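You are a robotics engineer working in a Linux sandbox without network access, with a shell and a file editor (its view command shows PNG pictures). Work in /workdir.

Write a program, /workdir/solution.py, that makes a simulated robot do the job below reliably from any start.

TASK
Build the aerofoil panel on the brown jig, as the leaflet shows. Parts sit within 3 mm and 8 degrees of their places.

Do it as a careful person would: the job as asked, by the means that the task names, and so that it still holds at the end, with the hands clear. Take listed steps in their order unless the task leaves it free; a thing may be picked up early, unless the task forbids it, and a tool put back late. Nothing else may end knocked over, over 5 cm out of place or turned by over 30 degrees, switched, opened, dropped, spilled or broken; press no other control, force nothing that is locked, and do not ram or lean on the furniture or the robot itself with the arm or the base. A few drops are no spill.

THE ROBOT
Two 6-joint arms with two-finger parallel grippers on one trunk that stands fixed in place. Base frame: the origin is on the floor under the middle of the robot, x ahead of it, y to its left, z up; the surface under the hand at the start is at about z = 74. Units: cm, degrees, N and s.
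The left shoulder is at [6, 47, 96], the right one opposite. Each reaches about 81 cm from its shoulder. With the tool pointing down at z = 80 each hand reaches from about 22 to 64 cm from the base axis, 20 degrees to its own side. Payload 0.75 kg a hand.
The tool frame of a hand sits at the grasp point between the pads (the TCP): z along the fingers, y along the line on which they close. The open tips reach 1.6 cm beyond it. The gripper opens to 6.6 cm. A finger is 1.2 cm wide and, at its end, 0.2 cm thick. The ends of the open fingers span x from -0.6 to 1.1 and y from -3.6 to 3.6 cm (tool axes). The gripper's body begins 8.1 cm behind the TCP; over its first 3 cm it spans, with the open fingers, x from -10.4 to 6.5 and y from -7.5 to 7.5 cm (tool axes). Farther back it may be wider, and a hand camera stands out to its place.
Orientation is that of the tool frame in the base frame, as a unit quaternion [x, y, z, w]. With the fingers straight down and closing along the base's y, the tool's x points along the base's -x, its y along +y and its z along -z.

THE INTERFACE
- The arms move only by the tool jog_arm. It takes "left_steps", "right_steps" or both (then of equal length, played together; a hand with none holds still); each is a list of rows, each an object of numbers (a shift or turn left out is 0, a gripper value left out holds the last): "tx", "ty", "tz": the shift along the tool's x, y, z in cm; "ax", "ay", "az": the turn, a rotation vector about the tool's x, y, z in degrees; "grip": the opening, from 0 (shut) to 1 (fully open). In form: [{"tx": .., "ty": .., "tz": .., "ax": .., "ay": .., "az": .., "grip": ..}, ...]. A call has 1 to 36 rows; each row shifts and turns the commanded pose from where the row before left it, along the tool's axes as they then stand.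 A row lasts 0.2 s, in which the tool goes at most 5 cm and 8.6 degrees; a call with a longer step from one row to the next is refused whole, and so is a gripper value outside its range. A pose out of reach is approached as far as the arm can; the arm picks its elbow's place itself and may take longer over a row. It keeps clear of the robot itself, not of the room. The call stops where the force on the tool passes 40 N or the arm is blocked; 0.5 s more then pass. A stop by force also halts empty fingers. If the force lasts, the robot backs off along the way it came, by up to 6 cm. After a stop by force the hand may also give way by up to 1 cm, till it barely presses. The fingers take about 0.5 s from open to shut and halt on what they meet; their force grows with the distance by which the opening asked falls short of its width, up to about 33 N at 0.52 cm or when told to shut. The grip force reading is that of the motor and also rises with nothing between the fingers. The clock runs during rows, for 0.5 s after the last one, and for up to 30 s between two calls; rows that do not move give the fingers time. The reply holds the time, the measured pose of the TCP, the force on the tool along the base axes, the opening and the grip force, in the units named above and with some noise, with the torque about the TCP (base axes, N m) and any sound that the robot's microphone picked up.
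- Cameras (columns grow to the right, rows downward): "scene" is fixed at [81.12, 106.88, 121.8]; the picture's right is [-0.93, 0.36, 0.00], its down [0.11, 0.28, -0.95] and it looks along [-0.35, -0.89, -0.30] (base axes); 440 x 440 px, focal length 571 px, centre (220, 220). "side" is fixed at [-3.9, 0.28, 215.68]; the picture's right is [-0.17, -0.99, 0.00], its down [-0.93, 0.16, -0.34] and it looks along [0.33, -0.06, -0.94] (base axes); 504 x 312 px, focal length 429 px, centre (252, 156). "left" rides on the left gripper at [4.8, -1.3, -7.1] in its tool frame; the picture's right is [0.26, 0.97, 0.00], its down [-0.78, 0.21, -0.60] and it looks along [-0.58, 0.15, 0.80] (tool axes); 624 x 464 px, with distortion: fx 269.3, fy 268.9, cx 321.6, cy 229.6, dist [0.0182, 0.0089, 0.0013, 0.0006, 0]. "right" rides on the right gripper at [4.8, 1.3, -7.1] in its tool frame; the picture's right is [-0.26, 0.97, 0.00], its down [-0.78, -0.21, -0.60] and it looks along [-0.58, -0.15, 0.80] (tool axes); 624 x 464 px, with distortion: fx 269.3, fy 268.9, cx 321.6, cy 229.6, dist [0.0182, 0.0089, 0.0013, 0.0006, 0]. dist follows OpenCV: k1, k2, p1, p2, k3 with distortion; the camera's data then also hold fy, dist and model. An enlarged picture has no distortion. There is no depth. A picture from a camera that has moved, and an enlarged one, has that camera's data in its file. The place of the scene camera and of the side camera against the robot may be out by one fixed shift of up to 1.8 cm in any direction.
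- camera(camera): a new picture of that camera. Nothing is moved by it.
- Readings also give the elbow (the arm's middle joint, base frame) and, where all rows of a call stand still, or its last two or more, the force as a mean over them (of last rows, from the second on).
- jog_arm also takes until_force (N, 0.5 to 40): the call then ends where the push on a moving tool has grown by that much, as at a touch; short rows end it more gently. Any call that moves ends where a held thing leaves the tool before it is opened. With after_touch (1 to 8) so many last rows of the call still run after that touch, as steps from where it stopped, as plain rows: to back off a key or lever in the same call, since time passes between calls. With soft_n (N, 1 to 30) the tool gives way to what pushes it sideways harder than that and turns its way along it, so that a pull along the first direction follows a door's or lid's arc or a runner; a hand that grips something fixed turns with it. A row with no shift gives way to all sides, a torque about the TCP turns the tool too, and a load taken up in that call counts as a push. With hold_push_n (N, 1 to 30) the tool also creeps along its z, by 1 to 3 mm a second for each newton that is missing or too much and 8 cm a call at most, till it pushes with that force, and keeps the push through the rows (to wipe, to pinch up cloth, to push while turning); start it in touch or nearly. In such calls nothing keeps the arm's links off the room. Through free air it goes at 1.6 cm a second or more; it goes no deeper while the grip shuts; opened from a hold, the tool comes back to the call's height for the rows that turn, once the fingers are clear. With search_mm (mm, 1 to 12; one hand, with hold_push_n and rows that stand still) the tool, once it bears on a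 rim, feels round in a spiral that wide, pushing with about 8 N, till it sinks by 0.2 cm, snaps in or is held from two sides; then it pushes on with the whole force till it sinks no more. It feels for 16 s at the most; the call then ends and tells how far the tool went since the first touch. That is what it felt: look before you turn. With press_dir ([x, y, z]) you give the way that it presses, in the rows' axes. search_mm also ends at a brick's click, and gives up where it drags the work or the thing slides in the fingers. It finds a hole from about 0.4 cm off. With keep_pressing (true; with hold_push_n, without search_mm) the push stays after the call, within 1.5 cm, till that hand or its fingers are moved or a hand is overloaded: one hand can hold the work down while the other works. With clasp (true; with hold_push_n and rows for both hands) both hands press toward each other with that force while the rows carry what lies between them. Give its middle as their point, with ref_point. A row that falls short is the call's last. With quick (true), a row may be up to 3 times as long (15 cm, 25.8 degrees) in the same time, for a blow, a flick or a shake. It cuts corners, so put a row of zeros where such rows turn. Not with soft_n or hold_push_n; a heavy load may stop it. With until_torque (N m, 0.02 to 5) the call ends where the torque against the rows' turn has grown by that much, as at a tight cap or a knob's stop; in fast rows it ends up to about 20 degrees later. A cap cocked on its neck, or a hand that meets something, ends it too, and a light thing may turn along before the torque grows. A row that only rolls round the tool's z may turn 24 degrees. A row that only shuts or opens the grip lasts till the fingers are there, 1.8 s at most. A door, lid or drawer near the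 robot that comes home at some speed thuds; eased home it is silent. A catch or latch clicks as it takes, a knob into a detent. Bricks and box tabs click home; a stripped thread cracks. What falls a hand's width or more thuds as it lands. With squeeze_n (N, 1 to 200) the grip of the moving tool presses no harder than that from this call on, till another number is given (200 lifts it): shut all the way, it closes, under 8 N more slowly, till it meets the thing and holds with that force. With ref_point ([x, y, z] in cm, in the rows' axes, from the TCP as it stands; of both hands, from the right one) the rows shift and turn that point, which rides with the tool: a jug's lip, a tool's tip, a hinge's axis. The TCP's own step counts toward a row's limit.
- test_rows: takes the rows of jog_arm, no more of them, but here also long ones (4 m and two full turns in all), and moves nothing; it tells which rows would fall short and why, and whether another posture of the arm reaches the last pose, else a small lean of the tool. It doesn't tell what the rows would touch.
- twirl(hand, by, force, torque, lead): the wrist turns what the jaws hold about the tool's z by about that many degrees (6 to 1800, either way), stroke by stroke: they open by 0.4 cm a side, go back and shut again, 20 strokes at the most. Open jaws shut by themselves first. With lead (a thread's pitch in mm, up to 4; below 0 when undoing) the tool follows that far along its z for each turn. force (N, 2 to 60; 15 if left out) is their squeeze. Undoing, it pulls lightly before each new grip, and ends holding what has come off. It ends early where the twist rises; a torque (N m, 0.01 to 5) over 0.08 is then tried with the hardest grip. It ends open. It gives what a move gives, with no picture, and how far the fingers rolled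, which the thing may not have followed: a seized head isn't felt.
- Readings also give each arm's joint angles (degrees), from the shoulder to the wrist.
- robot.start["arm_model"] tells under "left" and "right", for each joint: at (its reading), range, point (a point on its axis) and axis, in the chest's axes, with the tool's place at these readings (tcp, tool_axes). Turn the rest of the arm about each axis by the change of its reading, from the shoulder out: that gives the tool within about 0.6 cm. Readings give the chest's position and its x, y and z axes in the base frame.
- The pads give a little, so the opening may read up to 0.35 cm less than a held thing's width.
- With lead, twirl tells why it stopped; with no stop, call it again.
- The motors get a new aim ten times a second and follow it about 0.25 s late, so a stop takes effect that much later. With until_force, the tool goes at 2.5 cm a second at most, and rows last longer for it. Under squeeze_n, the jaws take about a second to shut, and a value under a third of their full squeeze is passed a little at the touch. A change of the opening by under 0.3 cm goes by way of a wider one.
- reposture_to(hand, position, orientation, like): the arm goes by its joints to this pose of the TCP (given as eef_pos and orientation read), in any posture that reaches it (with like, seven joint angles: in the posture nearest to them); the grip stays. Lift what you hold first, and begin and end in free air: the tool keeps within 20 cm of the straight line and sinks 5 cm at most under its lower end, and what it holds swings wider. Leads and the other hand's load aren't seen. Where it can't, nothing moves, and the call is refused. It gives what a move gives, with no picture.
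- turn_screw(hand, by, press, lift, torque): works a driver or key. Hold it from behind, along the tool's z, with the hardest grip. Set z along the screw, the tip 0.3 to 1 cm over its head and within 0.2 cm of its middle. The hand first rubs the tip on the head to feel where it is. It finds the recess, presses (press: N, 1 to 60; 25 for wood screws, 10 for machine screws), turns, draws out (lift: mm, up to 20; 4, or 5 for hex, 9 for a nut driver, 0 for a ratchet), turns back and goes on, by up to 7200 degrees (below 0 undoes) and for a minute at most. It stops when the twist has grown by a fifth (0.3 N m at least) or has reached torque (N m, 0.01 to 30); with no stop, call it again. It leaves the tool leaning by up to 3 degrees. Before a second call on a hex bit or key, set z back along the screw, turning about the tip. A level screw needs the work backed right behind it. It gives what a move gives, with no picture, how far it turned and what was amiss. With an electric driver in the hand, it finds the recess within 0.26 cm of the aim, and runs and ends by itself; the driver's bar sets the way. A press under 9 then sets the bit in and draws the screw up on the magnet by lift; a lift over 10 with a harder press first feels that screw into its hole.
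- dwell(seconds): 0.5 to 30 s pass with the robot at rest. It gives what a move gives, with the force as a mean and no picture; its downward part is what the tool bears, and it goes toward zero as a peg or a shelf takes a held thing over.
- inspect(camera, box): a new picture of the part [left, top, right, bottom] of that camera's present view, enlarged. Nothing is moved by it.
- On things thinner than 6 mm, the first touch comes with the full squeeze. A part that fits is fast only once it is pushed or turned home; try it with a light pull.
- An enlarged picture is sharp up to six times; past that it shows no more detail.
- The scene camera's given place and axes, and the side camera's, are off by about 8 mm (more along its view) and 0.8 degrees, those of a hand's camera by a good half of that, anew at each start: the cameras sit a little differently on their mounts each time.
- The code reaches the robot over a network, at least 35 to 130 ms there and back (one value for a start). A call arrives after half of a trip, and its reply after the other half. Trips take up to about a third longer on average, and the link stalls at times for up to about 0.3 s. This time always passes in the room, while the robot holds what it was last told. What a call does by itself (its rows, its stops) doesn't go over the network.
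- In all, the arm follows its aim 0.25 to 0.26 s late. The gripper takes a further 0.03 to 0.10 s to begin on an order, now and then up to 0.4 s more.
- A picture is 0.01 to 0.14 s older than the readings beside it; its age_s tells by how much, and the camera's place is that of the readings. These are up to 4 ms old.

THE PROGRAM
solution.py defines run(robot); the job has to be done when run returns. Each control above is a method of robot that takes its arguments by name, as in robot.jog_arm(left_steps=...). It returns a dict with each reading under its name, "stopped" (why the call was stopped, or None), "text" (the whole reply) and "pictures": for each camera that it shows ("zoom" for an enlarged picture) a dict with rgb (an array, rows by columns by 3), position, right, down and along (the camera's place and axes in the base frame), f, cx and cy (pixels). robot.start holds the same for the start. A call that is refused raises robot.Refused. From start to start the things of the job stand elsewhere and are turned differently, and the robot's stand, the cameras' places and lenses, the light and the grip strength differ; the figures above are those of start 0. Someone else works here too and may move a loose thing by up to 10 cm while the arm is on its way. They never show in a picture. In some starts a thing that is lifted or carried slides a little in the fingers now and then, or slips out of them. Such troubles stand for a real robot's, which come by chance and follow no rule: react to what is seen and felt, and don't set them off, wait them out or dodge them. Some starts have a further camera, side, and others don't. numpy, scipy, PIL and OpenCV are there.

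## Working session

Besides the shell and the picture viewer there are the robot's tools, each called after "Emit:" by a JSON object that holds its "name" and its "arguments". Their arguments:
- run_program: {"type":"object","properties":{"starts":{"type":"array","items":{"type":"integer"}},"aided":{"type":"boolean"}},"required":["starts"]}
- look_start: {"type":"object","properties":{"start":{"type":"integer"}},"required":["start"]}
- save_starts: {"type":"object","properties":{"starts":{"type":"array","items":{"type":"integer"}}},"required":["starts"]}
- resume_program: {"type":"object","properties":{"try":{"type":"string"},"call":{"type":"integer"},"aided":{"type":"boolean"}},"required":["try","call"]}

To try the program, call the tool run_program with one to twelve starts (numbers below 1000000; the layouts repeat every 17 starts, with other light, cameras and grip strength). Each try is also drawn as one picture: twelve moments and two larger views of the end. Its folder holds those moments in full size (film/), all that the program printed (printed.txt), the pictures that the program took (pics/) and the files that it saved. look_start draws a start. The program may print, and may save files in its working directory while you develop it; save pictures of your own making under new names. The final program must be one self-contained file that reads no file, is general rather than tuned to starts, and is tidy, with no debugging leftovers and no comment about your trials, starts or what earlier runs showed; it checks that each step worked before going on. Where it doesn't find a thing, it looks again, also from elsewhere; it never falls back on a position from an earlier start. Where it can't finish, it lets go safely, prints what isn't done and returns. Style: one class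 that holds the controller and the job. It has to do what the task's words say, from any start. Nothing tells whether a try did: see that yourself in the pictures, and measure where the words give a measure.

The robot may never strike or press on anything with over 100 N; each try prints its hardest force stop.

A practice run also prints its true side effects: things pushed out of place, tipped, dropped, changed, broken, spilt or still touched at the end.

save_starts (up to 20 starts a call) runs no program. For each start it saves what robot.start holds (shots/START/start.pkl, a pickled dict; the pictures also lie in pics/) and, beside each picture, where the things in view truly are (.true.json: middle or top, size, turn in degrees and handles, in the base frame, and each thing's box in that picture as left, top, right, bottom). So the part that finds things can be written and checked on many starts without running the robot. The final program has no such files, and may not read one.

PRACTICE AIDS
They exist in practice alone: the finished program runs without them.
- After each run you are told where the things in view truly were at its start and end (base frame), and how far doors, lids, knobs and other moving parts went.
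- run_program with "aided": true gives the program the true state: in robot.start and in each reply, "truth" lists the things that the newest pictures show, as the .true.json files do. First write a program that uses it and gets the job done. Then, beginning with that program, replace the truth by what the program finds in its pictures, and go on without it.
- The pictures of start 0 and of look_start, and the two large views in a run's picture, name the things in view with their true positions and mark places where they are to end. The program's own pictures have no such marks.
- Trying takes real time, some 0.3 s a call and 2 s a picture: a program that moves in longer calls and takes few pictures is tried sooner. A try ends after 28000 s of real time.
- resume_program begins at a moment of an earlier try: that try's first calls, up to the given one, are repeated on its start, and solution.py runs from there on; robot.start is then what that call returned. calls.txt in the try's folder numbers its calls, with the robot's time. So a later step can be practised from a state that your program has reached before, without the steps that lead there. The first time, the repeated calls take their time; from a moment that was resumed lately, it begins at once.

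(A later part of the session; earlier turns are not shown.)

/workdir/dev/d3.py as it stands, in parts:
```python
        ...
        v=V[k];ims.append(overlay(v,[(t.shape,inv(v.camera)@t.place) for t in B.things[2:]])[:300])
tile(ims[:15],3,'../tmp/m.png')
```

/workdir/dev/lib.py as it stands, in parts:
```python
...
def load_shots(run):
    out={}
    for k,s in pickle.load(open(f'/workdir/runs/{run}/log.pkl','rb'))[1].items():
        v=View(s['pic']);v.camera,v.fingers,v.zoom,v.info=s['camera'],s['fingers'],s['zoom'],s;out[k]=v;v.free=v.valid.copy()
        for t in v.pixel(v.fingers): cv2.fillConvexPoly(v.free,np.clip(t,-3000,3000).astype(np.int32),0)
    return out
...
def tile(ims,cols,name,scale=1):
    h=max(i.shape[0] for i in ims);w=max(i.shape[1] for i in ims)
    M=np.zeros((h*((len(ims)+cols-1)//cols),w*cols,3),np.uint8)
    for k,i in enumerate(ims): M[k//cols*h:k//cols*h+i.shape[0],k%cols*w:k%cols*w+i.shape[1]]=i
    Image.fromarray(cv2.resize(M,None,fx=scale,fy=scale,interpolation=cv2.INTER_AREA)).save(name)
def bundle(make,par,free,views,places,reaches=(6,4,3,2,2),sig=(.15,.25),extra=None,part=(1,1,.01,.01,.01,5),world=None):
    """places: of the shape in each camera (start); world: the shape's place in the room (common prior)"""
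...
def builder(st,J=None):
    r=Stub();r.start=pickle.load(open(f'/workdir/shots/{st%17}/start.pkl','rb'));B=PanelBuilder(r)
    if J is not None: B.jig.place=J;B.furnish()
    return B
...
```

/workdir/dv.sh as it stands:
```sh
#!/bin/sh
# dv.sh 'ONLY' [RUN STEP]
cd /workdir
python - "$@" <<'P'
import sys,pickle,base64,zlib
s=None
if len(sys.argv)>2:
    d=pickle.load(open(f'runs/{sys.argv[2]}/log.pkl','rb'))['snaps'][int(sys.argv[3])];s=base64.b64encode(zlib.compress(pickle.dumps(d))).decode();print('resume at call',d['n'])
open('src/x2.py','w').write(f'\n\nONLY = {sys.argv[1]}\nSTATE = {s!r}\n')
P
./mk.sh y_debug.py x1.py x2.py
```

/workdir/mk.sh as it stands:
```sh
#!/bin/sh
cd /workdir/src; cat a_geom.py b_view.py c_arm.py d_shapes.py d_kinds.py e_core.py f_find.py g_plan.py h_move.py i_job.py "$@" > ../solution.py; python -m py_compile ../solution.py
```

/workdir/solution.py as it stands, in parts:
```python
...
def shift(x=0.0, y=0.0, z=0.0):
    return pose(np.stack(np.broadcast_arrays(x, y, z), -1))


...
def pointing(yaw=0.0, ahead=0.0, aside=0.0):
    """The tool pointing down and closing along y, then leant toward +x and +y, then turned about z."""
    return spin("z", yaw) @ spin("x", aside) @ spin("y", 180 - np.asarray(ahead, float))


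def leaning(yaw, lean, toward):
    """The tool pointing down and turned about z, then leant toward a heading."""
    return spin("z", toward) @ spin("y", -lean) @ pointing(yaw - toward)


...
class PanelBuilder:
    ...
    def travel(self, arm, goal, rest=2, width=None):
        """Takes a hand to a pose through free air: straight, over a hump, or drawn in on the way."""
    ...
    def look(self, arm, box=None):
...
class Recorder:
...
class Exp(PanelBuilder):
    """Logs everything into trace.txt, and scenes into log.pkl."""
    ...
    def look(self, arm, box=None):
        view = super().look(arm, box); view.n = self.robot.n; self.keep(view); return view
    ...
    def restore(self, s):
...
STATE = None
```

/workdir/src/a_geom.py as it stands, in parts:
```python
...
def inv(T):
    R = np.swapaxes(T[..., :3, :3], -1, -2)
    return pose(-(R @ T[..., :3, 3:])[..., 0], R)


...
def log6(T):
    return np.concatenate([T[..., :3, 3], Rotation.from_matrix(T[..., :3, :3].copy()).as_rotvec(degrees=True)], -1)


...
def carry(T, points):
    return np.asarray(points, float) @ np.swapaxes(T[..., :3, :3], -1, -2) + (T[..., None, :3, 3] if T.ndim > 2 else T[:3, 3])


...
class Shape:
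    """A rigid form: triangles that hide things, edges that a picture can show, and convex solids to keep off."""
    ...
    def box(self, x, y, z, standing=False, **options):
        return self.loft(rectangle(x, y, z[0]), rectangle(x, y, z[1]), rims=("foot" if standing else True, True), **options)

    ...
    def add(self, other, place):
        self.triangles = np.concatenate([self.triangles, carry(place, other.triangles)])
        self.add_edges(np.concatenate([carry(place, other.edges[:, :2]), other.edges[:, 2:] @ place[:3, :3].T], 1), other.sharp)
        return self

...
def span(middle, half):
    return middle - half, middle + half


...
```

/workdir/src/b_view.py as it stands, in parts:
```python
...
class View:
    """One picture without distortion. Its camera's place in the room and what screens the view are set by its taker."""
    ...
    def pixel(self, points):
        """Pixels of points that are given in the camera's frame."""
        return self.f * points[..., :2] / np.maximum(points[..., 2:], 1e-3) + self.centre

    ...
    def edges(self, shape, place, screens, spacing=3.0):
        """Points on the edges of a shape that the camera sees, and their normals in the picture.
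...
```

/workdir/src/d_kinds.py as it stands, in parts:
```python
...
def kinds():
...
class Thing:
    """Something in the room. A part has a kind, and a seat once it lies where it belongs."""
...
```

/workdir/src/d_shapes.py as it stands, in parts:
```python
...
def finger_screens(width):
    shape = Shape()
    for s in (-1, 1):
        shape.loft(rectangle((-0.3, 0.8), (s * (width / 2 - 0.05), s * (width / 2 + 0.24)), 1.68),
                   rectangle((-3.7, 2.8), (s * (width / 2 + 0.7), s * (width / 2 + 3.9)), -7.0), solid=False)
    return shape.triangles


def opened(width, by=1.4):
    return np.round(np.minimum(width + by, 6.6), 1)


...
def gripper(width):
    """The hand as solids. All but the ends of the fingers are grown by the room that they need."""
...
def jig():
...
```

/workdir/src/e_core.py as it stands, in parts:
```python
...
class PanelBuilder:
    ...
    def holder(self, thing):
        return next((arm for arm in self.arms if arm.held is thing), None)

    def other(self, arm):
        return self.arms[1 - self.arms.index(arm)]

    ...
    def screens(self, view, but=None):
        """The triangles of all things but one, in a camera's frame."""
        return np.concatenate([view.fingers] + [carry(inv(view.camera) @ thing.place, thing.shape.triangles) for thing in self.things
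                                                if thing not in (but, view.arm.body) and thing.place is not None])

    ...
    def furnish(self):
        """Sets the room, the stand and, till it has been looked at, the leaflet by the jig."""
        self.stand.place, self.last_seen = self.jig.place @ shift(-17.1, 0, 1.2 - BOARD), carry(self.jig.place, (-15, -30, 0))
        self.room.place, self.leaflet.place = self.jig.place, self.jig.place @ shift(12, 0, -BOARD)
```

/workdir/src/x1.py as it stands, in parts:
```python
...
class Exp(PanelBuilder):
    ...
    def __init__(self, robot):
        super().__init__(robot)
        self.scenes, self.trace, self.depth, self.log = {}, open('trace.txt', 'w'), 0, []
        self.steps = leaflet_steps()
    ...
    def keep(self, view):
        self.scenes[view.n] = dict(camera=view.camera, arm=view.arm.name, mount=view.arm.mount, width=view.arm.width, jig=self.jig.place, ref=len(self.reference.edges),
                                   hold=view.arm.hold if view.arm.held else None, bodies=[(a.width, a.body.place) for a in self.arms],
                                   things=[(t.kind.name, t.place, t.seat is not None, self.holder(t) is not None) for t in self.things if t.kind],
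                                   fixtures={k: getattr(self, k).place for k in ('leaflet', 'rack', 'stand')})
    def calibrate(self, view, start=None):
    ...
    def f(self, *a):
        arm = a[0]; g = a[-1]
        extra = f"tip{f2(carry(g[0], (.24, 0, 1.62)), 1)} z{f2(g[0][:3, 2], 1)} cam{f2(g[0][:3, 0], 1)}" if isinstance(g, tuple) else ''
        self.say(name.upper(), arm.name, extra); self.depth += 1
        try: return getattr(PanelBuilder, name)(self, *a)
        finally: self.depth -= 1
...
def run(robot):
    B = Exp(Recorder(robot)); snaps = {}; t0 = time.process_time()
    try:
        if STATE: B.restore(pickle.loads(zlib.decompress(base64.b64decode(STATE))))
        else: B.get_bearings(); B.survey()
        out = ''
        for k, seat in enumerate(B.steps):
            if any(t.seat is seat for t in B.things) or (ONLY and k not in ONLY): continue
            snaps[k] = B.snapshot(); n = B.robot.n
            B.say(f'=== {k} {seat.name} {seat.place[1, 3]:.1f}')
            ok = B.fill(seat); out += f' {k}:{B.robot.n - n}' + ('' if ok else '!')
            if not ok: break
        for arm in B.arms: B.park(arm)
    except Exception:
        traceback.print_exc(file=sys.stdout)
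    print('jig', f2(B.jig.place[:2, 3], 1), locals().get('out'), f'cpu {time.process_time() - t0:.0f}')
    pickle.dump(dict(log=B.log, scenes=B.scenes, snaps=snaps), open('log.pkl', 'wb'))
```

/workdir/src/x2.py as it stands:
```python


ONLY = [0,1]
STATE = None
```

```bash
cd /workdir; cut -c1-420 runs/016_start0/trace.txt | sed -n 70,125p
```

```text
 129  INSERT left 
 133   cal l True 0.92 305 [-.01 .01 -.03 -.03 .08 .02]
 133   track l True 0.91 75 [-.00 .02 .10 -2.08 -2.22 -.23] @ [-3.24 -.03 1.90][3.6 -3.1 179.7]
 134   cal r True 0.77 256 [.02 -.03 .02 -.00 -.00 .00]
 134   track r False 0.28 45 [.11 .01 .03 -.02 -.54 .08] @ [-3.24 -.03 1.90][3.6 -3.1 179.7]
 135   steady 1 [.09 .05 -.25] [.7 .2 .1]
 136   cal l True 0.94 316 [-.02 -.00 -.05 .02 .03 .03]
 136   track l True 0.99 81 [-.06 -.00 -.03 -1.35 1.65 -.75] @ [-3.11 .11 2.01][-2.7 -1.6 -179.7]
 137   cal r True 0.82 260 [.01 -.03 .02 .02 -.00 -.00]
 137   track r True 0.91 144 [.16 -.05 -.12 .31 1.80 -.34] @ [-2.96 -.04 2.63][-2.4 -4.4 -179.3]
 145   steady 8 [-.06 -.11 -.17] [-.0 -.3 .1]
 150   lower [-.07 -.19 1.16 s0.2] [.13 .06 .79 s0.2] [.08 -.07 .56 s0.3] [-.01 -.08 .27 s0.4] [.03 -.12 .29 s0.8]
 151   cal l True 0.88 289 [-.00 .03 -.01 -.07 .05 -.00]
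 151   track l True 0.95 56 [-.14 .04 -.04 -.04 -1.90 .46] @ [-3.42 .07 .03][-.6 -2.8 179.5]
 152   cal r True 0.79 276 [.03 -.03 .00 .03 .00 -.00]
 152   track r True 0.76 118 [.03 -.01 -.04 .04 2.56 -.35] @ [-3.37 -.01 .72][-.5 1.2 179.7]
 152   misfit 0.58
 154   cal l True 0.91 320 [-.00 .00 -.02 -.04 -.02 -.05]
 154   track l True 0.90 53 [-.05 .02 .13 .05 -2.51 .16] @ [-3.44 -.15 1.87][-.8 -2.7 179.2]
 155   cal r True 0.78 259 [.02 -.03 -.00 .00 .01 -.01]
 155   track r True 0.64 101 [.01 -.03 -.06 .15 2.38 -.37] @ [-3.35 -.20 2.53][-.8 1.0 179.5]
 157   steady 2 [-.06 -.00 .02] [-.0 -.1 -.1]
 158   cal l True 0.90 290 [-.01 .03 .02 -.05 .08 -.06]
 158   track l True 0.95 55 [-.07 .03 .06 .01 -1.96 .40] @ [-3.47 .09 1.44][-.2 -3.1 179.6]
 159   cal r True 0.79 270 [.02 -.03 .00 .01 .00 -.01]
 159   track r True 0.66 104 [.00 -.03 -.07 .11 2.00 -.26] @ [-3.40 .05 2.01][-.2 .1 179.8]
 165   steady 6 [.01 -.08 -.08] [-.2 -.0 -.1]
 170   lower [.04 .06 1.03 s-0.1] [.03 -.10 .85 s0.1] [.07 -.13 .58 s0.3] [-.03 -.09 .23 s0.3] [-.03 -.08 .25 s0.7]
 171   cal l True 0.91 294 [-.01 -.00 -.02 -.02 .03 -.02]
 171   track l True 0.98 58 [-.08 .04 .09 .05 -1.31 .25] @ [-3.42 -.06 .10][-.3 -1.7 179.6]
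 172   cal r True 0.81 278 [.02 -.01 .01 .02 .01 -.02]
 172   track r True 0.78 122 [.01 -.03 -.07 .01 2.07 -.20] @ [-3.37 -.10 .69][-.2 1.5 179.7]
 172   misfit 0.63
 174   cal l True 0.91 319 [.00 -.00 -.00 -.03 -.05 -.02]
 174   track l True 0.98 58 [-.07 .03 .10 -.05 -2.06 .60] @ [-3.44 -.12 2.04][-1.1 -1.5 179.1]
 175   cal r True 0.76 252 [.01 -.02 .01 .01 .00 -.01]
 175   track r True 0.64 102 [.05 -.05 -.09 .15 1.91 -.37] @ [-3.32 -.19 2.62][-1.2 1.5 179.4]
 176   steady 1 [.06 .05 .23] [-.2 -.2 -.0]
 177   cal l True 0.91 311 [.01 -.01 -.00 -.01 -.02 .02]
 177   track l True 0.98 58 [-.06 .05 .07 -.00 -2.21 .54] @ [-3.39 .09 1.65][-.4 -3.2 179.5]
 178   cal r True 0.80 270 [.01 -.02 .01 .01 .02 -.03]
 178   track r True 0.66 105 [.02 -.01 -.03 .11 2.02 -.29] @ [-3.32 .03 2.20][-.5 .0 179.7]
 181   steady 3 [.01 .01 -.14] [.1 -.1 -.1]
 187   lower [-.03 -.14 1.37 s0.1] [-.13 .05 .89 s0.0] [.01 -.04 .54 s0.1] [-.03 -.11 .26 s0.1] [-.00 -.11 .21 s0.4] [.01 -.12 .21 s0.6]
 188   cal l True 0.91 295 [-.01 .01 -.01 -.01 .07 -.02]
 188   track l True 0.98 59 [-.28 .02 -.04 -.10 -1.45 .36] @ [-3.31 .23 .15][.3 -1.9 179.7]
 189   cal r True 0.80 276 [.00 -.02 -.02 .00 .00 -.01]
 189   track r True 0.74 120 [.35 -.02 -.06 -.01 1.94 -.14] @ [-3.29 -.15 .77][.4 1.2 179.8]
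 189   misfit 0.69
 191   cal l True 0.92 317 [-.01 .02 -.02 -.03 .03 -.05]
 191   track l True 0.97 60 [-.58 .06 .26 -.48 -.39 .49] @ [-3.16 .58 2.25][1.0 .4 179.2]
 192   cal r True 0.80 261 [.01 -.02 .00 -.01 -.00 -.01]
 192   track r True 0.64 98 [.17 -.07 -.21 -.04 -.52 .28] @ [-3.16 .48 2.34][1.0 -.5 178.9]
 192  HAND_OVER left tip[.0 4.6 -.3] z[.0 .0 -1.0] cam[-.0 1.0 .0]
 194   track l True 1.00 61 [-.06 .04 .12 .22 -.24 .06] @ [-18.76 -.11 16.68][22.2 16.8 158.9]
 196   track r True 0.96 190 [-.01 -.02 .04 .04 -.17 -.12] @ [-18.84 -.09 16.73][22.1 16.6 159.0]
```

```bash
cd /workdir; ls runs/016_start0/pics | grep png | sed -n '5,12p;60,70p' | tr '\n' ' '; grep camera runs/016_start0/calls.txt | head -5; cat runs/016_start0/pics/004_right.json | head -c 900
```

```text
004_right.png 006_right.png 008_right.png 011_right.png 013_right.png 016_right.png 018_right.png 021_right.png 204_left.png 205_right.png 207_left.png 208_right.png 219_left.png 220_right.png 222_left.png 223_right.png 225_left.png 227_right.png 228_left.png 3 7.3 s camera
5 9.4 s camera
7 11.5 s camera
9 13.9 s camera
11 17.1 s camera
{"position": [39.37, -8.13, 109.96], "right": [0.2446, 0.9594, 0.1402], "down": [0.6948, -0.2743, 0.6648], "along": [0.6763, -0.0652, -0.7337], "f": 269.3, "cx": 321.6, "cy": 229.6, "fy": 268.9, "dist": [0.0182, 0.0089, 0.0013, 0.0006, 0], "model": "radial", "age_s": 0.101}
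```

```bash
cd /workdir; cat >> dev/lib.py <<'E'
def load_run(run):
    d=pickle.load(open(f'/workdir/runs/{run}/log.pkl','rb'))
    files=sorted((f for f in glob.glob(f'/workdir/runs/{run}/pics/*.png') if not os.path.basename(f).startswith('000')),key=lambda f:int(os.path.basename(f).split('_')[0]))
    ns=sorted(d['scenes']);d['files']=dict(zip(ns,files[len(files)-len(ns):]));return d
_B={}
def scene(run,n,d=None):
    "builder with the world as at picture n, and the view"
    d=d or load_run(run);s=d['scenes'][n];f=d['files'][n]
    pic=json.load(open(f[:-3]+'json'));pic['rgb']=np.array(Image.open(f).convert('RGB'))
    st=int(run.split('start')[1].split('_')[0]);B=_B.get(st) or builder(st);_B[st]=B
    B.things=B.things[:7];B.jig.place=s['jig'];B.reference=B.jig.shape
    if s['jig'] is not None: B.furnish()
    for k,T in s['fixtures'].items(): getattr(B,k).place=T
    for a,(w,T) in zip(B.arms,s['bodies']): a.body.shape,a.body.place,a.width,a.held=gripper(opened(w,0)),T,w,None
    arm=getattr(B,s['arm']);arm.mount=s['mount']
    for name,T,seated,held in s['things']:
        t=Thing(B.kinds[name].shape,T,B.kinds[name]);t.seat=True if seated else None;B.things.append(t)
        if seated and 'rib' in name: B.reference=Shape().add(B.reference,np.eye(4)).add(t.shape,inv(B.jig.place)@T)
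        if held:
            a=arm if s['hold'] is not None else B.other(arm);a.held=t;a.hold=inv(a.body.place)@T
    v=View(pic);v.camera,v.arm=s['camera'],arm;v.fingers=carry(inv(arm.mount),arm.body.shape.triangles);v.free=v.valid.copy()
    for t in v.pixel(v.fingers): cv2.fillConvexPoly(v.free,np.clip(t,-3000,3000).astype(np.int32),0)
    return B,v
def draw(B,v,scale=1,gamma=.75):
    im=(255*(np.clip(v.rgb,0,255)/255)**gamma).astype(np.uint8);im=cv2.resize(im,None,fx=scale,fy=scale,interpolation=cv2.INTER_CUBIC)
    for t in B.things:
        if t.place is None or not len(t.shape.edges): continue
        T=inv(v.camera)@t.place;P,_=v.edges(t.shape,T,B.screens(v,t),3.5/scale)
        c=(255,0,255) if B.holder(t) else (0,255,255) if t.kind and t.seat is None else (0,255,0)
        for u in (v.pixel(carry(T,P))+.5)*scale-.5: im[int(round(u[1])),int(round(u[0]))]=c
    return im
E
cat > dev/v.py <<'E'
"v.py RUN n.. [s=scale] [c=l,t,r,b] [raw=1] [cols=3]"
from lib import *
run=sys.argv[1];o=dict(a.split('=') for a in sys.argv[2:] if '=' in a);d=load_run(run);sc=float(o.get('s',1));ims=[]
for n in [int(a) for a in sys.argv[2:] if '=' not in a]:
    n=min(d['scenes'],key=lambda k:abs(k-n-.1));B,v=scene(run,n,d)
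    if 'raw' in o: B.things=[]
    im=draw(B,v,sc);l,t,r,b=(np.array(eval(o.get('c','0,0,624,400')))*sc).astype(int);im=im[t:b,l:r].copy();cv2.putText(im,str(n),(4,16),0,.6,(255,255,0),2);ims.append(im)
tile(ims,min(len(ims),int(o.get('cols',3))),'/workdir/tmp/m.png')
E
cd dev; python v.py 016_start0 65 69 133 134 171 172 s=1
```

```text
(no output)
```

View /workdir/tmp/m.png

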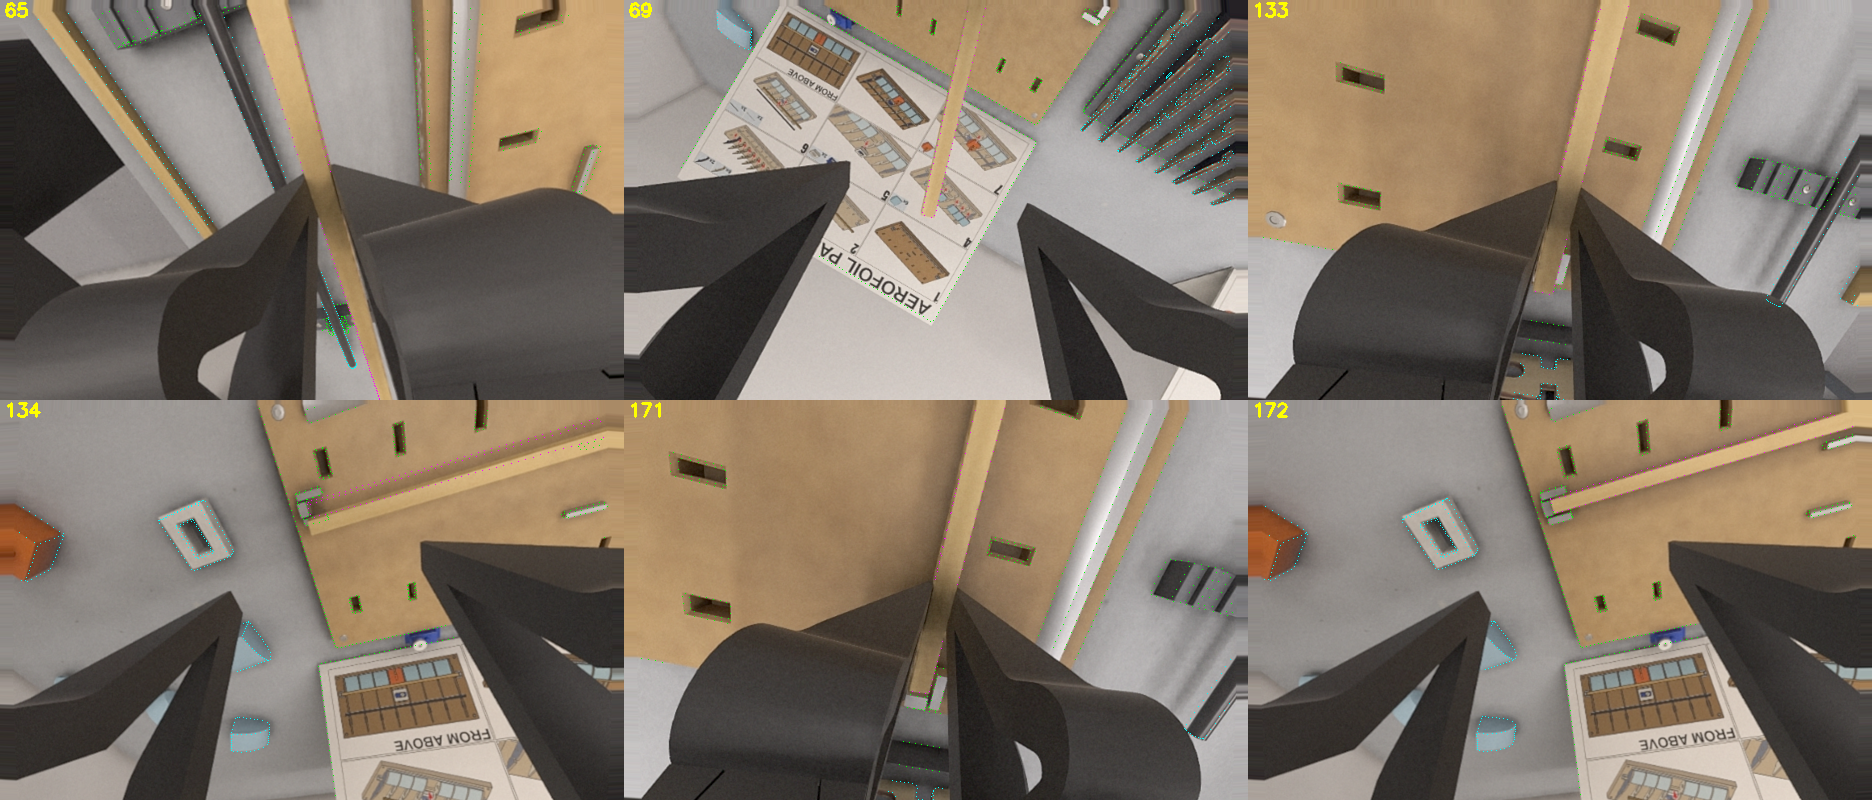

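```bash
cd /workdir/dev; cat > d5.py <<'E'
from lib import *
run=sys.argv[1];d=load_run(run);ims=[]
for n in sorted(d['scenes']):
    if n<60: continue
    B,v=scene(run,n,d);o=B.other(v.arm);T=inv(v.camera)@o.body.place
    p=carry(T,(0,0,-4));u=v.pixel(p)
    if p[2]>3 and 30<u[0]<600 and 20<u[1]<330 and np.linalg.norm(p)<36 and len(ims)<6:
        im=(255*(np.clip(v.rgb,0,255)/255)**.5).astype(np.uint8).copy()
        for c,_ in o.body.shape.solids[:6]:
            s=carry(T,c);px=v.pixel(s[s[:,2]>1])
            if len(px)>2: cv2.polylines(im,[cv2.convexHull(np.round(px).astype(np.int32))],True,(0,255,0),1)
        cv2.putText(im,str(n),(4,16),0,.6,(255,255,0),2);ims.append(im);print(n,u,p)
if ims: tile(ims,3,'../tmp/m.png')
E
python d5.py 016_start0; ls ../runs/016_start0/film
```

```text
217 [545.13 181.83] [19.54 -4.12 23.49]
218 [545.13 181.83] [19.54 -4.12 23.49]
00_0s.png
01_20s.png
02_47s.png
03_72s.png
04_93s.png
05_116s.png
06_147s.png
07_173s.png
08_208s.png
09_244s.png
10_302s.png
11_344s.png
```

```bash
cd /workdir; ./dv.sh '[0]' 016_start0 0; cat >> solution.py <<'E'
def run(robot):
    B = Exp(Recorder(robot)); B.restore(pickle.loads(zlib.decompress(base64.b64decode(STATE)))); R, L = B.arms
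    B.travel(R, shift(40, -10, 90) @ pointing(90), width=0.7)
    B.travel(L, shift(40, 10, 92) @ leaning(90, 60, -90), width=6.6)
    for yaw in (90, -90, 0, 45):
        B.travel(R, shift(40, -10, 90) @ pointing(yaw)); B.look(L)
    pickle.dump(dict(log=B.log, scenes=B.scenes), open('log.pkl', 'wb'))
E
```

```text
resume at call 56
```

Emit:
{"name": "resume_program", "arguments": {"try": "016_start0", "call": 56}}

```text
start 0: the program crashed; ended at 105 s after 0 calls; force stops 0; side effects: none; picture: runs/017_start0/film.png
truly, at the start (base frame, cm): plywood rib middle [48.0, 34.1, 76.3], turned -90.0 degrees; plywood rib middle [48.0, 31.5, 76.3], turned -90.0 degrees; end rib middle [48.0, 28.9, 76.3], turned -90.0 degrees; plywood rib middle [48.0, 26.3, 76.3], turned -90.0 degrees; plywood rib middle [48.0, 23.7, 76.3], turned -90.0 degrees; plywood rib middle [48.0, 21.1, 76.3], turned -90.0 degrees; end rib middle [48.0, 18.5, 76.3], turned -90.0 degrees; plywood rib middle [48.0, 15.9, 76.3], turned -90.0 degrees; spruce spar middle [26.0, -8.5, 74.4], turned -88.0 degrees; spruce spar middle [35.1, -8.0, 75.6], turned -90.0 degrees; carbon tube middle [32.2, -8.0, 75.6], turned -90.0 degrees; foam nose block middle [58.3, -56.4, 75.3], turned -106.0 degrees; foam nose block middle [71.0, -41.4, 75.3], turned 154.0 degrees; foam nose block middle [33.4, -57.6, 75.3], turned 123.0 degrees; foam nose block middle [57.2, -36.3, 75.3], turned 99.0 degrees; foam nose block middle [42.7, -57.1, 75.3], turned 92.0 degrees
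truly, at the end (base frame, cm): plywood rib middle [48.0, 34.1, 76.3], turned -90.0 degrees; plywood rib middle [48.0, 31.5, 76.3], turned -90.0 degrees; end rib middle [48.0, 28.9, 76.3], turned -90.0 degrees; plywood rib middle [48.0, 26.3, 76.3], turned -90.0 degrees; plywood rib middle [48.0, 23.7, 76.3], turned -90.0 degrees; plywood rib middle [48.0, 21.1, 76.3], turned -90.0 degrees; end rib middle [48.0, 18.5, 76.3], turned -90.0 degrees; plywood rib middle [48.0, 15.9, 76.3], turned -90.0 degrees; spruce spar middle [26.0, -8.5, 74.4], turned -88.0 degrees; spruce spar middle [35.1, -8.0, 75.6], turned -90.0 degrees; carbon tube middle [32.2, -8.0, 75.6], turned -90.0 degrees; foam nose block middle [58.3, -56.4, 75.3], turned -106.0 degrees; foam nose block middle [71.0, -41.4, 75.3], turned 154.0 degrees; foam nose block middle [33.4, -57.6, 75.3], turned 123.0 degrees; foam nose block middle [57.2, -36.3, 75.3], turned 99.0 degrees; foam nose block middle [42.7, -57.1, 75.3], turned 92.0 degrees
Traceback (most recent call last):
  File "solution.py", line 1782, in run
    B = Exp(Recorder(robot)); B.restore(pickle.loads(zlib.decompress(base64.b64decode(STATE)))); R, L = B.arms
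  File "solution.py", line 1683, in __init__
    super().__init__(robot)
    ~~~~~~~~~~~~~~~~^^^^^^^
  File "solution.py", line 751, in __init__
    self.right, self.left = self.arms = Arm("right", robot.start), Arm("left", robot.start)
                                                                   ~~~^^^^^^^^^^^^^^^^^^^^^
  File "solution.py", line 443, in __init__
    self.mount = inv(self.forward(self.q)) @ View(start["pictures"][name]).camera
                                                  ~~~~~~~~~~~~~~~~~^^^^^^
KeyError: 'left'
```

```bash
cd /workdir; python - <<'E'
s=open('src/x1.py').read()
s=s.replace("        super().__init__(robot)\n","""        if STATE:
            fake = dict(f=1, cx=1, cy=1, right=[1, 0, 0], down=[0, 1, 0], along=[0, 0, 1], position=[0, 0, 0], rgb=np.zeros((9, 9, 3)))
            robot.start = dict(robot.start, pictures=dict(left=fake, right=fake))
        super().__init__(robot)
""")
open('src/x1.py','w').write(s)
E
tail -7 solution.py > tmp/t.py; ./dv.sh '[0]' 016_start0 0; cat tmp/t.py >> solution.py
```

```text
resume at call 56
```

Emit:
{"name": "resume_program", "arguments": {"try": "016_start0", "call": 56}}

```text
start 0: the program ran to its end; ended at 130 s after 10 calls; force stops 0; side effects: none; picture: runs/018_start0/film.png
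truly, at the start (base frame, cm): plywood rib middle [48.0, 34.1, 76.3], turned -90.0 degrees; plywood rib middle [48.0, 31.5, 76.3], turned -90.0 degrees; end rib middle [48.0, 28.9, 76.3], turned -90.0 degrees; plywood rib middle [48.0, 26.3, 76.3], turned -90.0 degrees; plywood rib middle [48.0, 23.7, 76.3], turned -90.0 degrees; plywood rib middle [48.0, 21.1, 76.3], turned -90.0 degrees; end rib middle [48.0, 18.5, 76.3], turned -90.0 degrees; plywood rib middle [48.0, 15.9, 76.3], turned -90.0 degrees; spruce spar middle [26.0, -8.5, 74.4], turned -88.0 degrees; spruce spar middle [35.1, -8.0, 75.6], turned -90.0 degrees; carbon tube middle [32.2, -8.0, 75.6], turned -90.0 degrees; foam nose block middle [58.3, -56.4, 75.3], turned -106.0 degrees; foam nose block middle [71.0, -41.4, 75.3], turned 154.0 degrees; foam nose block middle [33.4, -57.6, 75.3], turned 123.0 degrees; foam nose block middle [57.2, -36.3, 75.3], turned 99.0 degrees; foam nose block middle [42.7, -57.1, 75.3], turned 92.0 degrees
truly, at the end (base frame, cm): plywood rib middle [48.0, 34.1, 76.3], turned -90.0 degrees; plywood rib middle [48.0, 31.5, 76.3], turned -90.0 degrees; end rib middle [48.0, 28.9, 76.3], turned -90.0 degrees; plywood rib middle [48.0, 26.3, 76.3], turned -90.0 degrees; plywood rib middle [48.0, 23.7, 76.3], turned -90.0 degrees; plywood rib middle [48.0, 21.1, 76.3], turned -90.0 degrees; end rib middle [48.0, 18.5, 76.3], turned -90.0 degrees; plywood rib middle [48.0, 15.9, 76.3], turned -90.0 degrees; spruce spar middle [26.0, -8.5, 74.4], turned -88.0 degrees; spruce spar middle [35.1, -8.0, 75.6], turned -90.0 degrees; carbon tube middle [32.2, -8.0, 75.6], turned -90.0 degrees; foam nose block middle [58.3, -56.4, 75.3], turned -106.0 degrees; foam nose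 block middle [71.0, -41.4, 75.3], turned 154.0 degrees; foam nose block middle [33.4, -57.6, 75.3], turned 123.0 degrees; foam nose block middle [57.2, -36.3, 75.3], turned 99.0 degrees; foam nose block middle [42.7, -57.1, 75.3], turned 92.0 degrees
```

```bash
cd /workdir/dev; sed -i 's/if n<60: continue/pass/; s/tile(ims,3,/tile(ims,2,/' d5.py; python d5.py 018_start0
```

```text
(no output)
```

View /workdir/tmp/m.png

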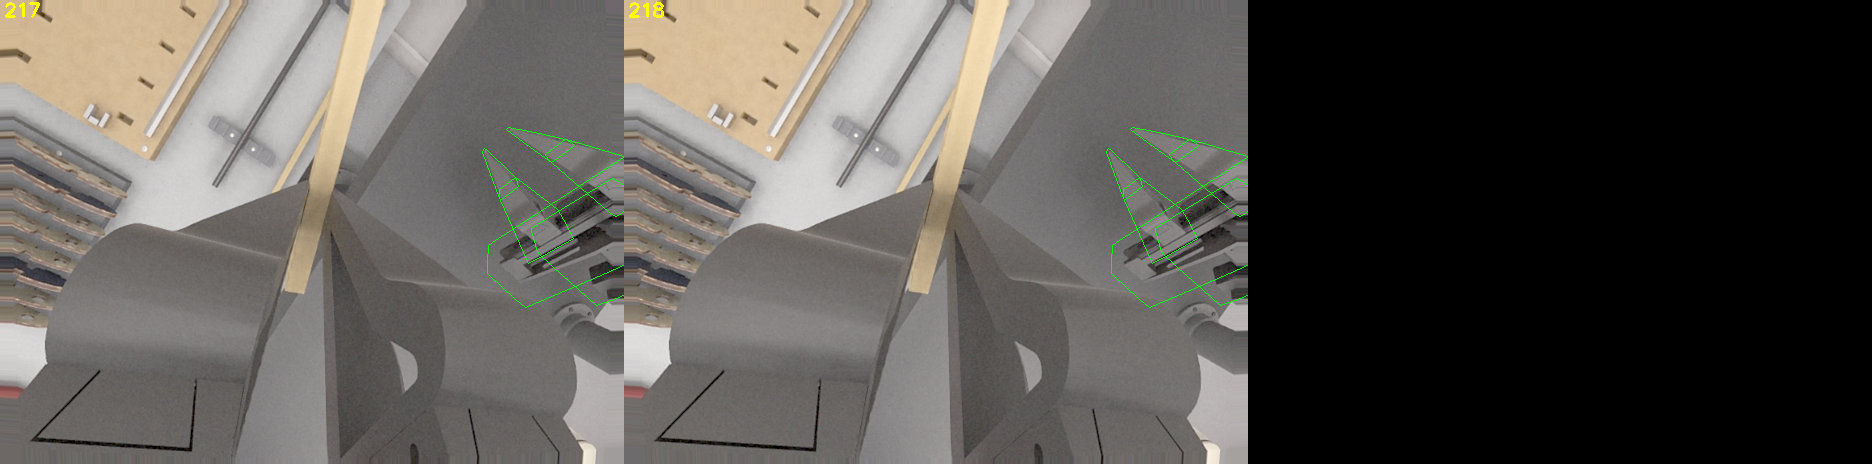

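```bash
cd /workdir/dev; sed -i 's/if p\[2\]>3 and .*:$/if True:/; s/solids\[:6\]/solids[:8]/' d5.py; python d5.py 018_start0
```

```text
60 [ 366.58 -106.54] [  2.61 -19.25  15.45]
62 [ 364.22 -100.52] [  2.48 -18.98  15.51]
64 [ 366.39 -100.06] [  2.62 -19.02  15.56]
66 [ 364.38 -100.27] [  2.49 -18.93  15.48]
```

View /workdir/tmp/m.png

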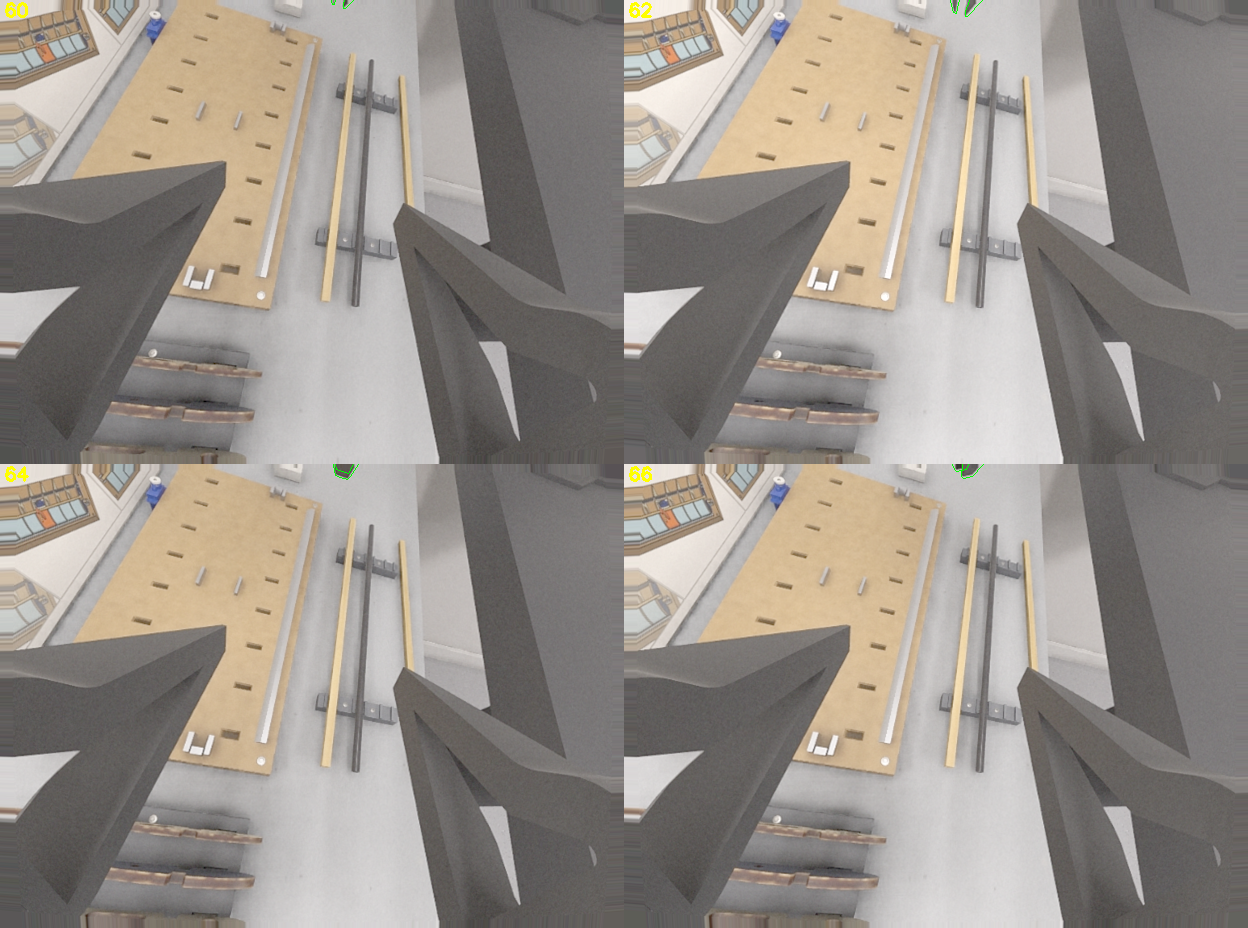

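```bash
cd /workdir; sed -i 's/B.travel(L, shift(40, 10, 92) @ leaning(90, 60, -90), width=6.6)/B.travel(L, shift(40, 4, 100) @ leaning(-90, 65, -90), width=6.6)/' solution.py; tail -4 solution.py
```

```text
    B.travel(L, shift(40, 4, 100) @ leaning(-90, 65, -90), width=6.6)
    for yaw in (90, -90, 0, 45):
        B.travel(R, shift(40, -10, 90) @ pointing(yaw)); B.look(L)
    pickle.dump(dict(log=B.log, scenes=B.scenes), open('log.pkl', 'wb'))
```

Emit:
{"name": "resume_program", "arguments": {"try": "016_start0", "call": 56}}

```text
start 0: the program ran to its end; ended at 131 s after 10 calls; force stops 0; side effects: none; picture: runs/019_start0/film.png
truly, at the start (base frame, cm): plywood rib middle [48.0, 34.1, 76.3], turned -90.0 degrees; plywood rib middle [48.0, 31.5, 76.3], turned -90.0 degrees; end rib middle [48.0, 28.9, 76.3], turned -90.0 degrees; plywood rib middle [48.0, 26.3, 76.3], turned -90.0 degrees; plywood rib middle [48.0, 23.7, 76.3], turned -90.0 degrees; plywood rib middle [48.0, 21.1, 76.3], turned -90.0 degrees; end rib middle [48.0, 18.5, 76.3], turned -90.0 degrees; plywood rib middle [48.0, 15.9, 76.3], turned -90.0 degrees; spruce spar middle [26.0, -8.5, 74.4], turned -88.0 degrees; spruce spar middle [35.1, -8.0, 75.6], turned -90.0 degrees; carbon tube middle [32.2, -8.0, 75.6], turned -90.0 degrees; foam nose block middle [58.3, -56.4, 75.3], turned -106.0 degrees; foam nose block middle [71.0, -41.4, 75.3], turned 154.0 degrees; foam nose block middle [33.4, -57.6, 75.3], turned 123.0 degrees; foam nose block middle [57.2, -36.3, 75.3], turned 99.0 degrees; foam nose block middle [42.7, -57.1, 75.3], turned 92.0 degrees
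truly, at the end (base frame, cm): plywood rib middle [48.0, 34.1, 76.3], turned -90.0 degrees; plywood rib middle [48.0, 31.5, 76.3], turned -90.0 degrees; end rib middle [48.0, 28.9, 76.3], turned -90.0 degrees; plywood rib middle [48.0, 26.3, 76.3], turned -90.0 degrees; plywood rib middle [48.0, 23.7, 76.3], turned -90.0 degrees; plywood rib middle [48.0, 21.1, 76.3], turned -90.0 degrees; end rib middle [48.0, 18.5, 76.3], turned -90.0 degrees; plywood rib middle [48.0, 15.9, 76.3], turned -90.0 degrees; spruce spar middle [26.0, -8.5, 74.4], turned -88.0 degrees; spruce spar middle [35.1, -8.0, 75.6], turned -90.0 degrees; carbon tube middle [32.2, -8.0, 75.6], turned -90.0 degrees; foam nose block middle [58.3, -56.4, 75.3], turned -106.0 degrees; foam nose block middle [71.0, -41.4, 75.3], turned 154.0 degrees; foam nose block middle [33.4, -57.6, 75.3], turned 123.0 degrees; foam nose block middle [57.2, -36.3, 75.3], turned 99.0 degrees; foam nose block middle [42.7, -57.1, 75.3], turned 92.0 degrees
```

```bash
cd /workdir/dev; python d5.py 019_start0
```

```text
60 [315.44 124.56] [-0.46 -8.49 21.86]
62 [314.78 122.16] [-0.51 -8.6  21.66]
64 [316.45 121.94] [-0.37 -8.61 21.63]
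66 [312.43 125.78] [-0.7  -8.31 21.67]
```

View /workdir/tmp/m.png

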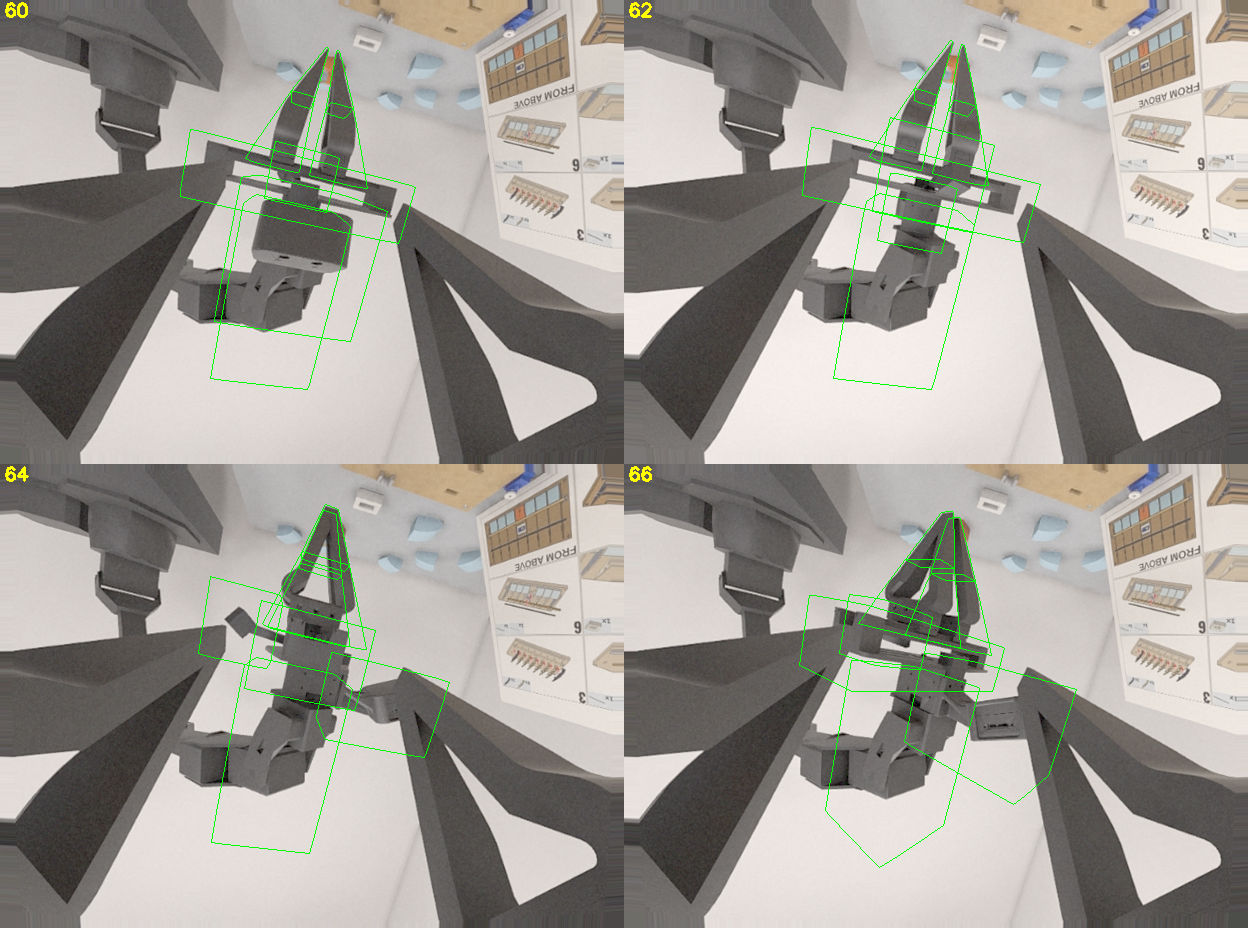

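```bash
cd /workdir; python - <<'E'
s=open('src/d_shapes.py').read()
s=s.replace('''(s * (width / 2 + 0.7), s * (width / 2 + 3.9)), -7.0), solid=False)
''','''(s * (width / 2 + 0.7), s * (width / 2 + 3.9)), -7.0), solid=False)
        shape.box((-1, 3.05), (s * (width / 2 + 0.55), s * (width / 2 + 2.5)), (-7, -5.1), solid=False)
''')
open('src/d_shapes.py','w').write(s)
E
cd dev; cat > d6.py <<'E'
from lib import *
d=load_run('016_start0')
for a,b in((136,137),(158,159),(171,172),(188,189)):
    B,v1=scene('016_start0',a,d);B,v2=scene('016_start0',b,d);th=[t for t in B.things if B.holder(t)][0]
    W=th.place
    mk=lambda p:Shape().box(span(0,p['w']),span(0,p['l']),span(0,p['w']))
    par,pl,W=bundle(mk,dict(w=.4,l=17.6),['w','l'],[v1,v2],[inv(v.camera)@W for v in(v1,v2)],sig=(.01,.02),part=(1,1,1,3,1,3))
    print(log6(inv(B.jig.place)@W))
E
python d6.py; python v.py 016_start0 171 172 s=3 c=220,0,440,330 cols=2 raw=1
```

```text
Traceback (most recent call last):
  File "/workdir/dev/d6.py", line 7, in <module>
    par,pl,W=bundle(mk,dict(w=.4,l=17.6),['w','l'],[v1,v2],[inv(v.camera)@W for v in(v1,v2)],sig=(.01,.02),part=(1,1,1,3,1,3))
             ~~~~~~^^^^^^^^^^^^^^^^^^^^^^^^^^^^^^^^^^^^^^^^^^^^^^^^^^^^^^^^^^^^^^^^^^^^^^^^^^^^^^^^^^^^^^^^^^^^^^^^^^^^^^^^^^^
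  File "/workdir/dev/lib.py", line 54, in bundle
    e=log6(inv(places[k])@inv(views[k].camera)@world);W=np.linalg.inv(doubt(*sig));ii=np.r_[6*k:6*k+6,6*nv:6*nv+6];A=np.c_[np.eye(6),-np.eye(6)]
           ~~~~~~~~~~~~~~~~~~~~~~~~~~~~~~~~~~~^~~~~~
ValueError: matmul: Input operand 1 does not have enough dimensions (has 0, gufunc core with signature (n?,k),(k,m?)->(n?,m?) requires 1)
```

View /workdir/tmp/m.png

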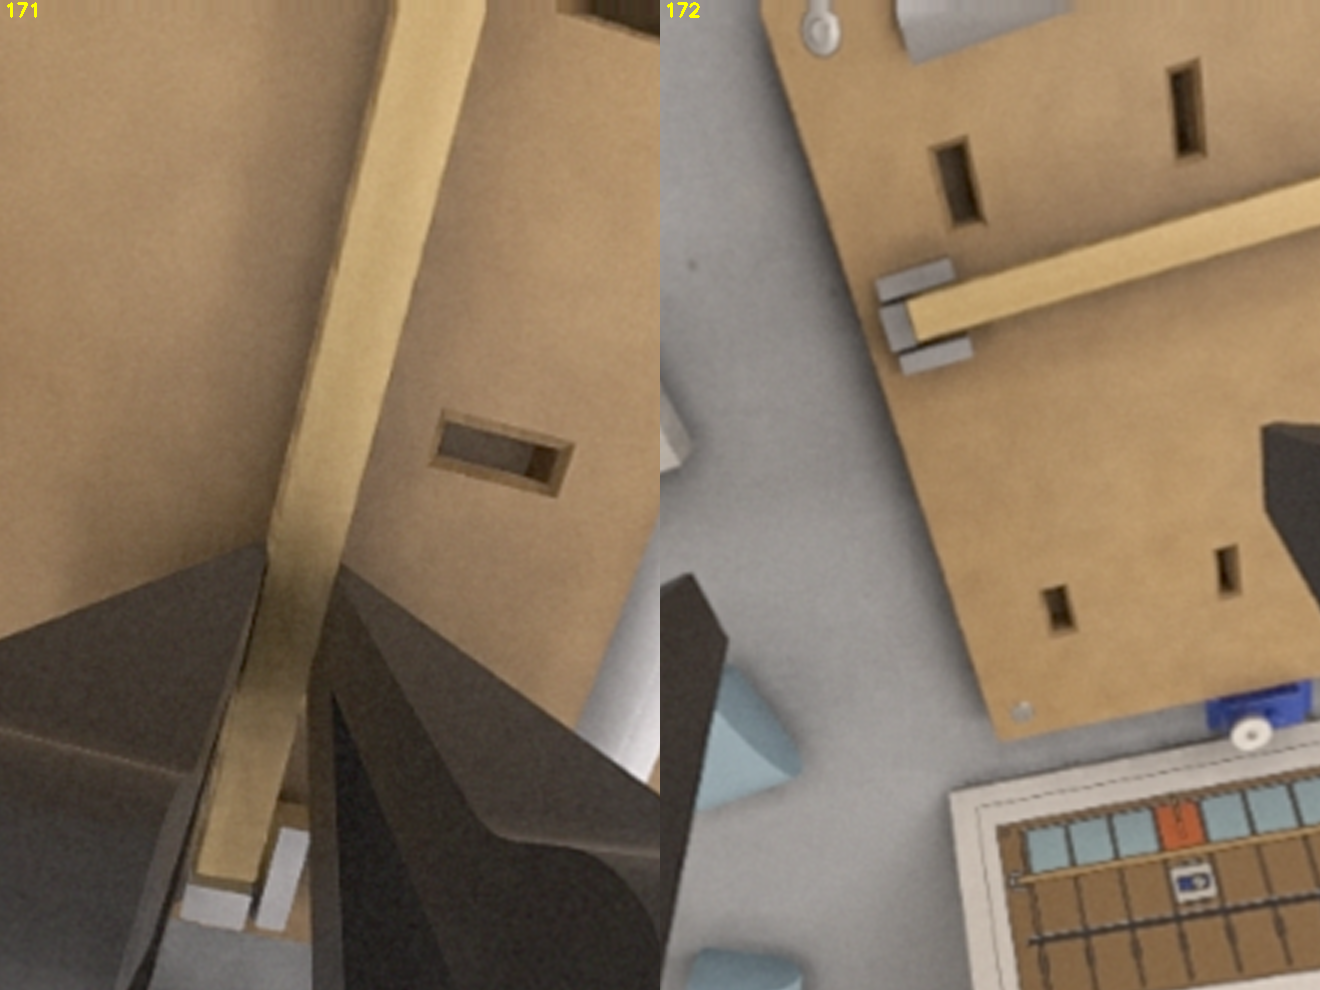

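```bash
cd /workdir/dev; sed -i 's/part=(1,1,1,3,1,3))/part=(1,1,1,3,1,3),world=W)/' d6.py; python d6.py | grep -v '^ *\[\[\? *-\?0\.[0-9 ]* .*\]\]\?$'; python v.py 016_start0 137 152 172 189 s=6 c=270,70,350,140 cols=4
```

```text
w=0.390 l=17.615(0.02)
[125 0.72 0.17] [234 0.97 0.09] [  46.83   -7.85   78.7     3.     -4.99 -179.13]
[  -3.      0.01    2.85    2.99   -5.   -179.33]
w=0.393 l=17.570(0.03)
[120 0.67 0.17] [233 0.97 0.11] [  46.49   -7.85   77.97   16.62    0.39 -179.19]
[ -3.34   0.01   2.12 -16.61  -0.36 179.07]
w=0.393 l=17.575(0.03)
[120 0.70 0.14] [236 1.00 0.09] [  46.54   -8.     76.55   15.67   -0.54 -179.25]
[ -3.3   -0.14   0.7  -15.66   0.57 179.18]
w=0.393 l=17.674(0.03)
[121 0.94 0.15] [162 1.00 0.10] [  46.6    -7.97   76.53    6.62   -0.57 -179.76]
[ -3.24  -0.1    0.68  -6.62   0.58 179.79]
```

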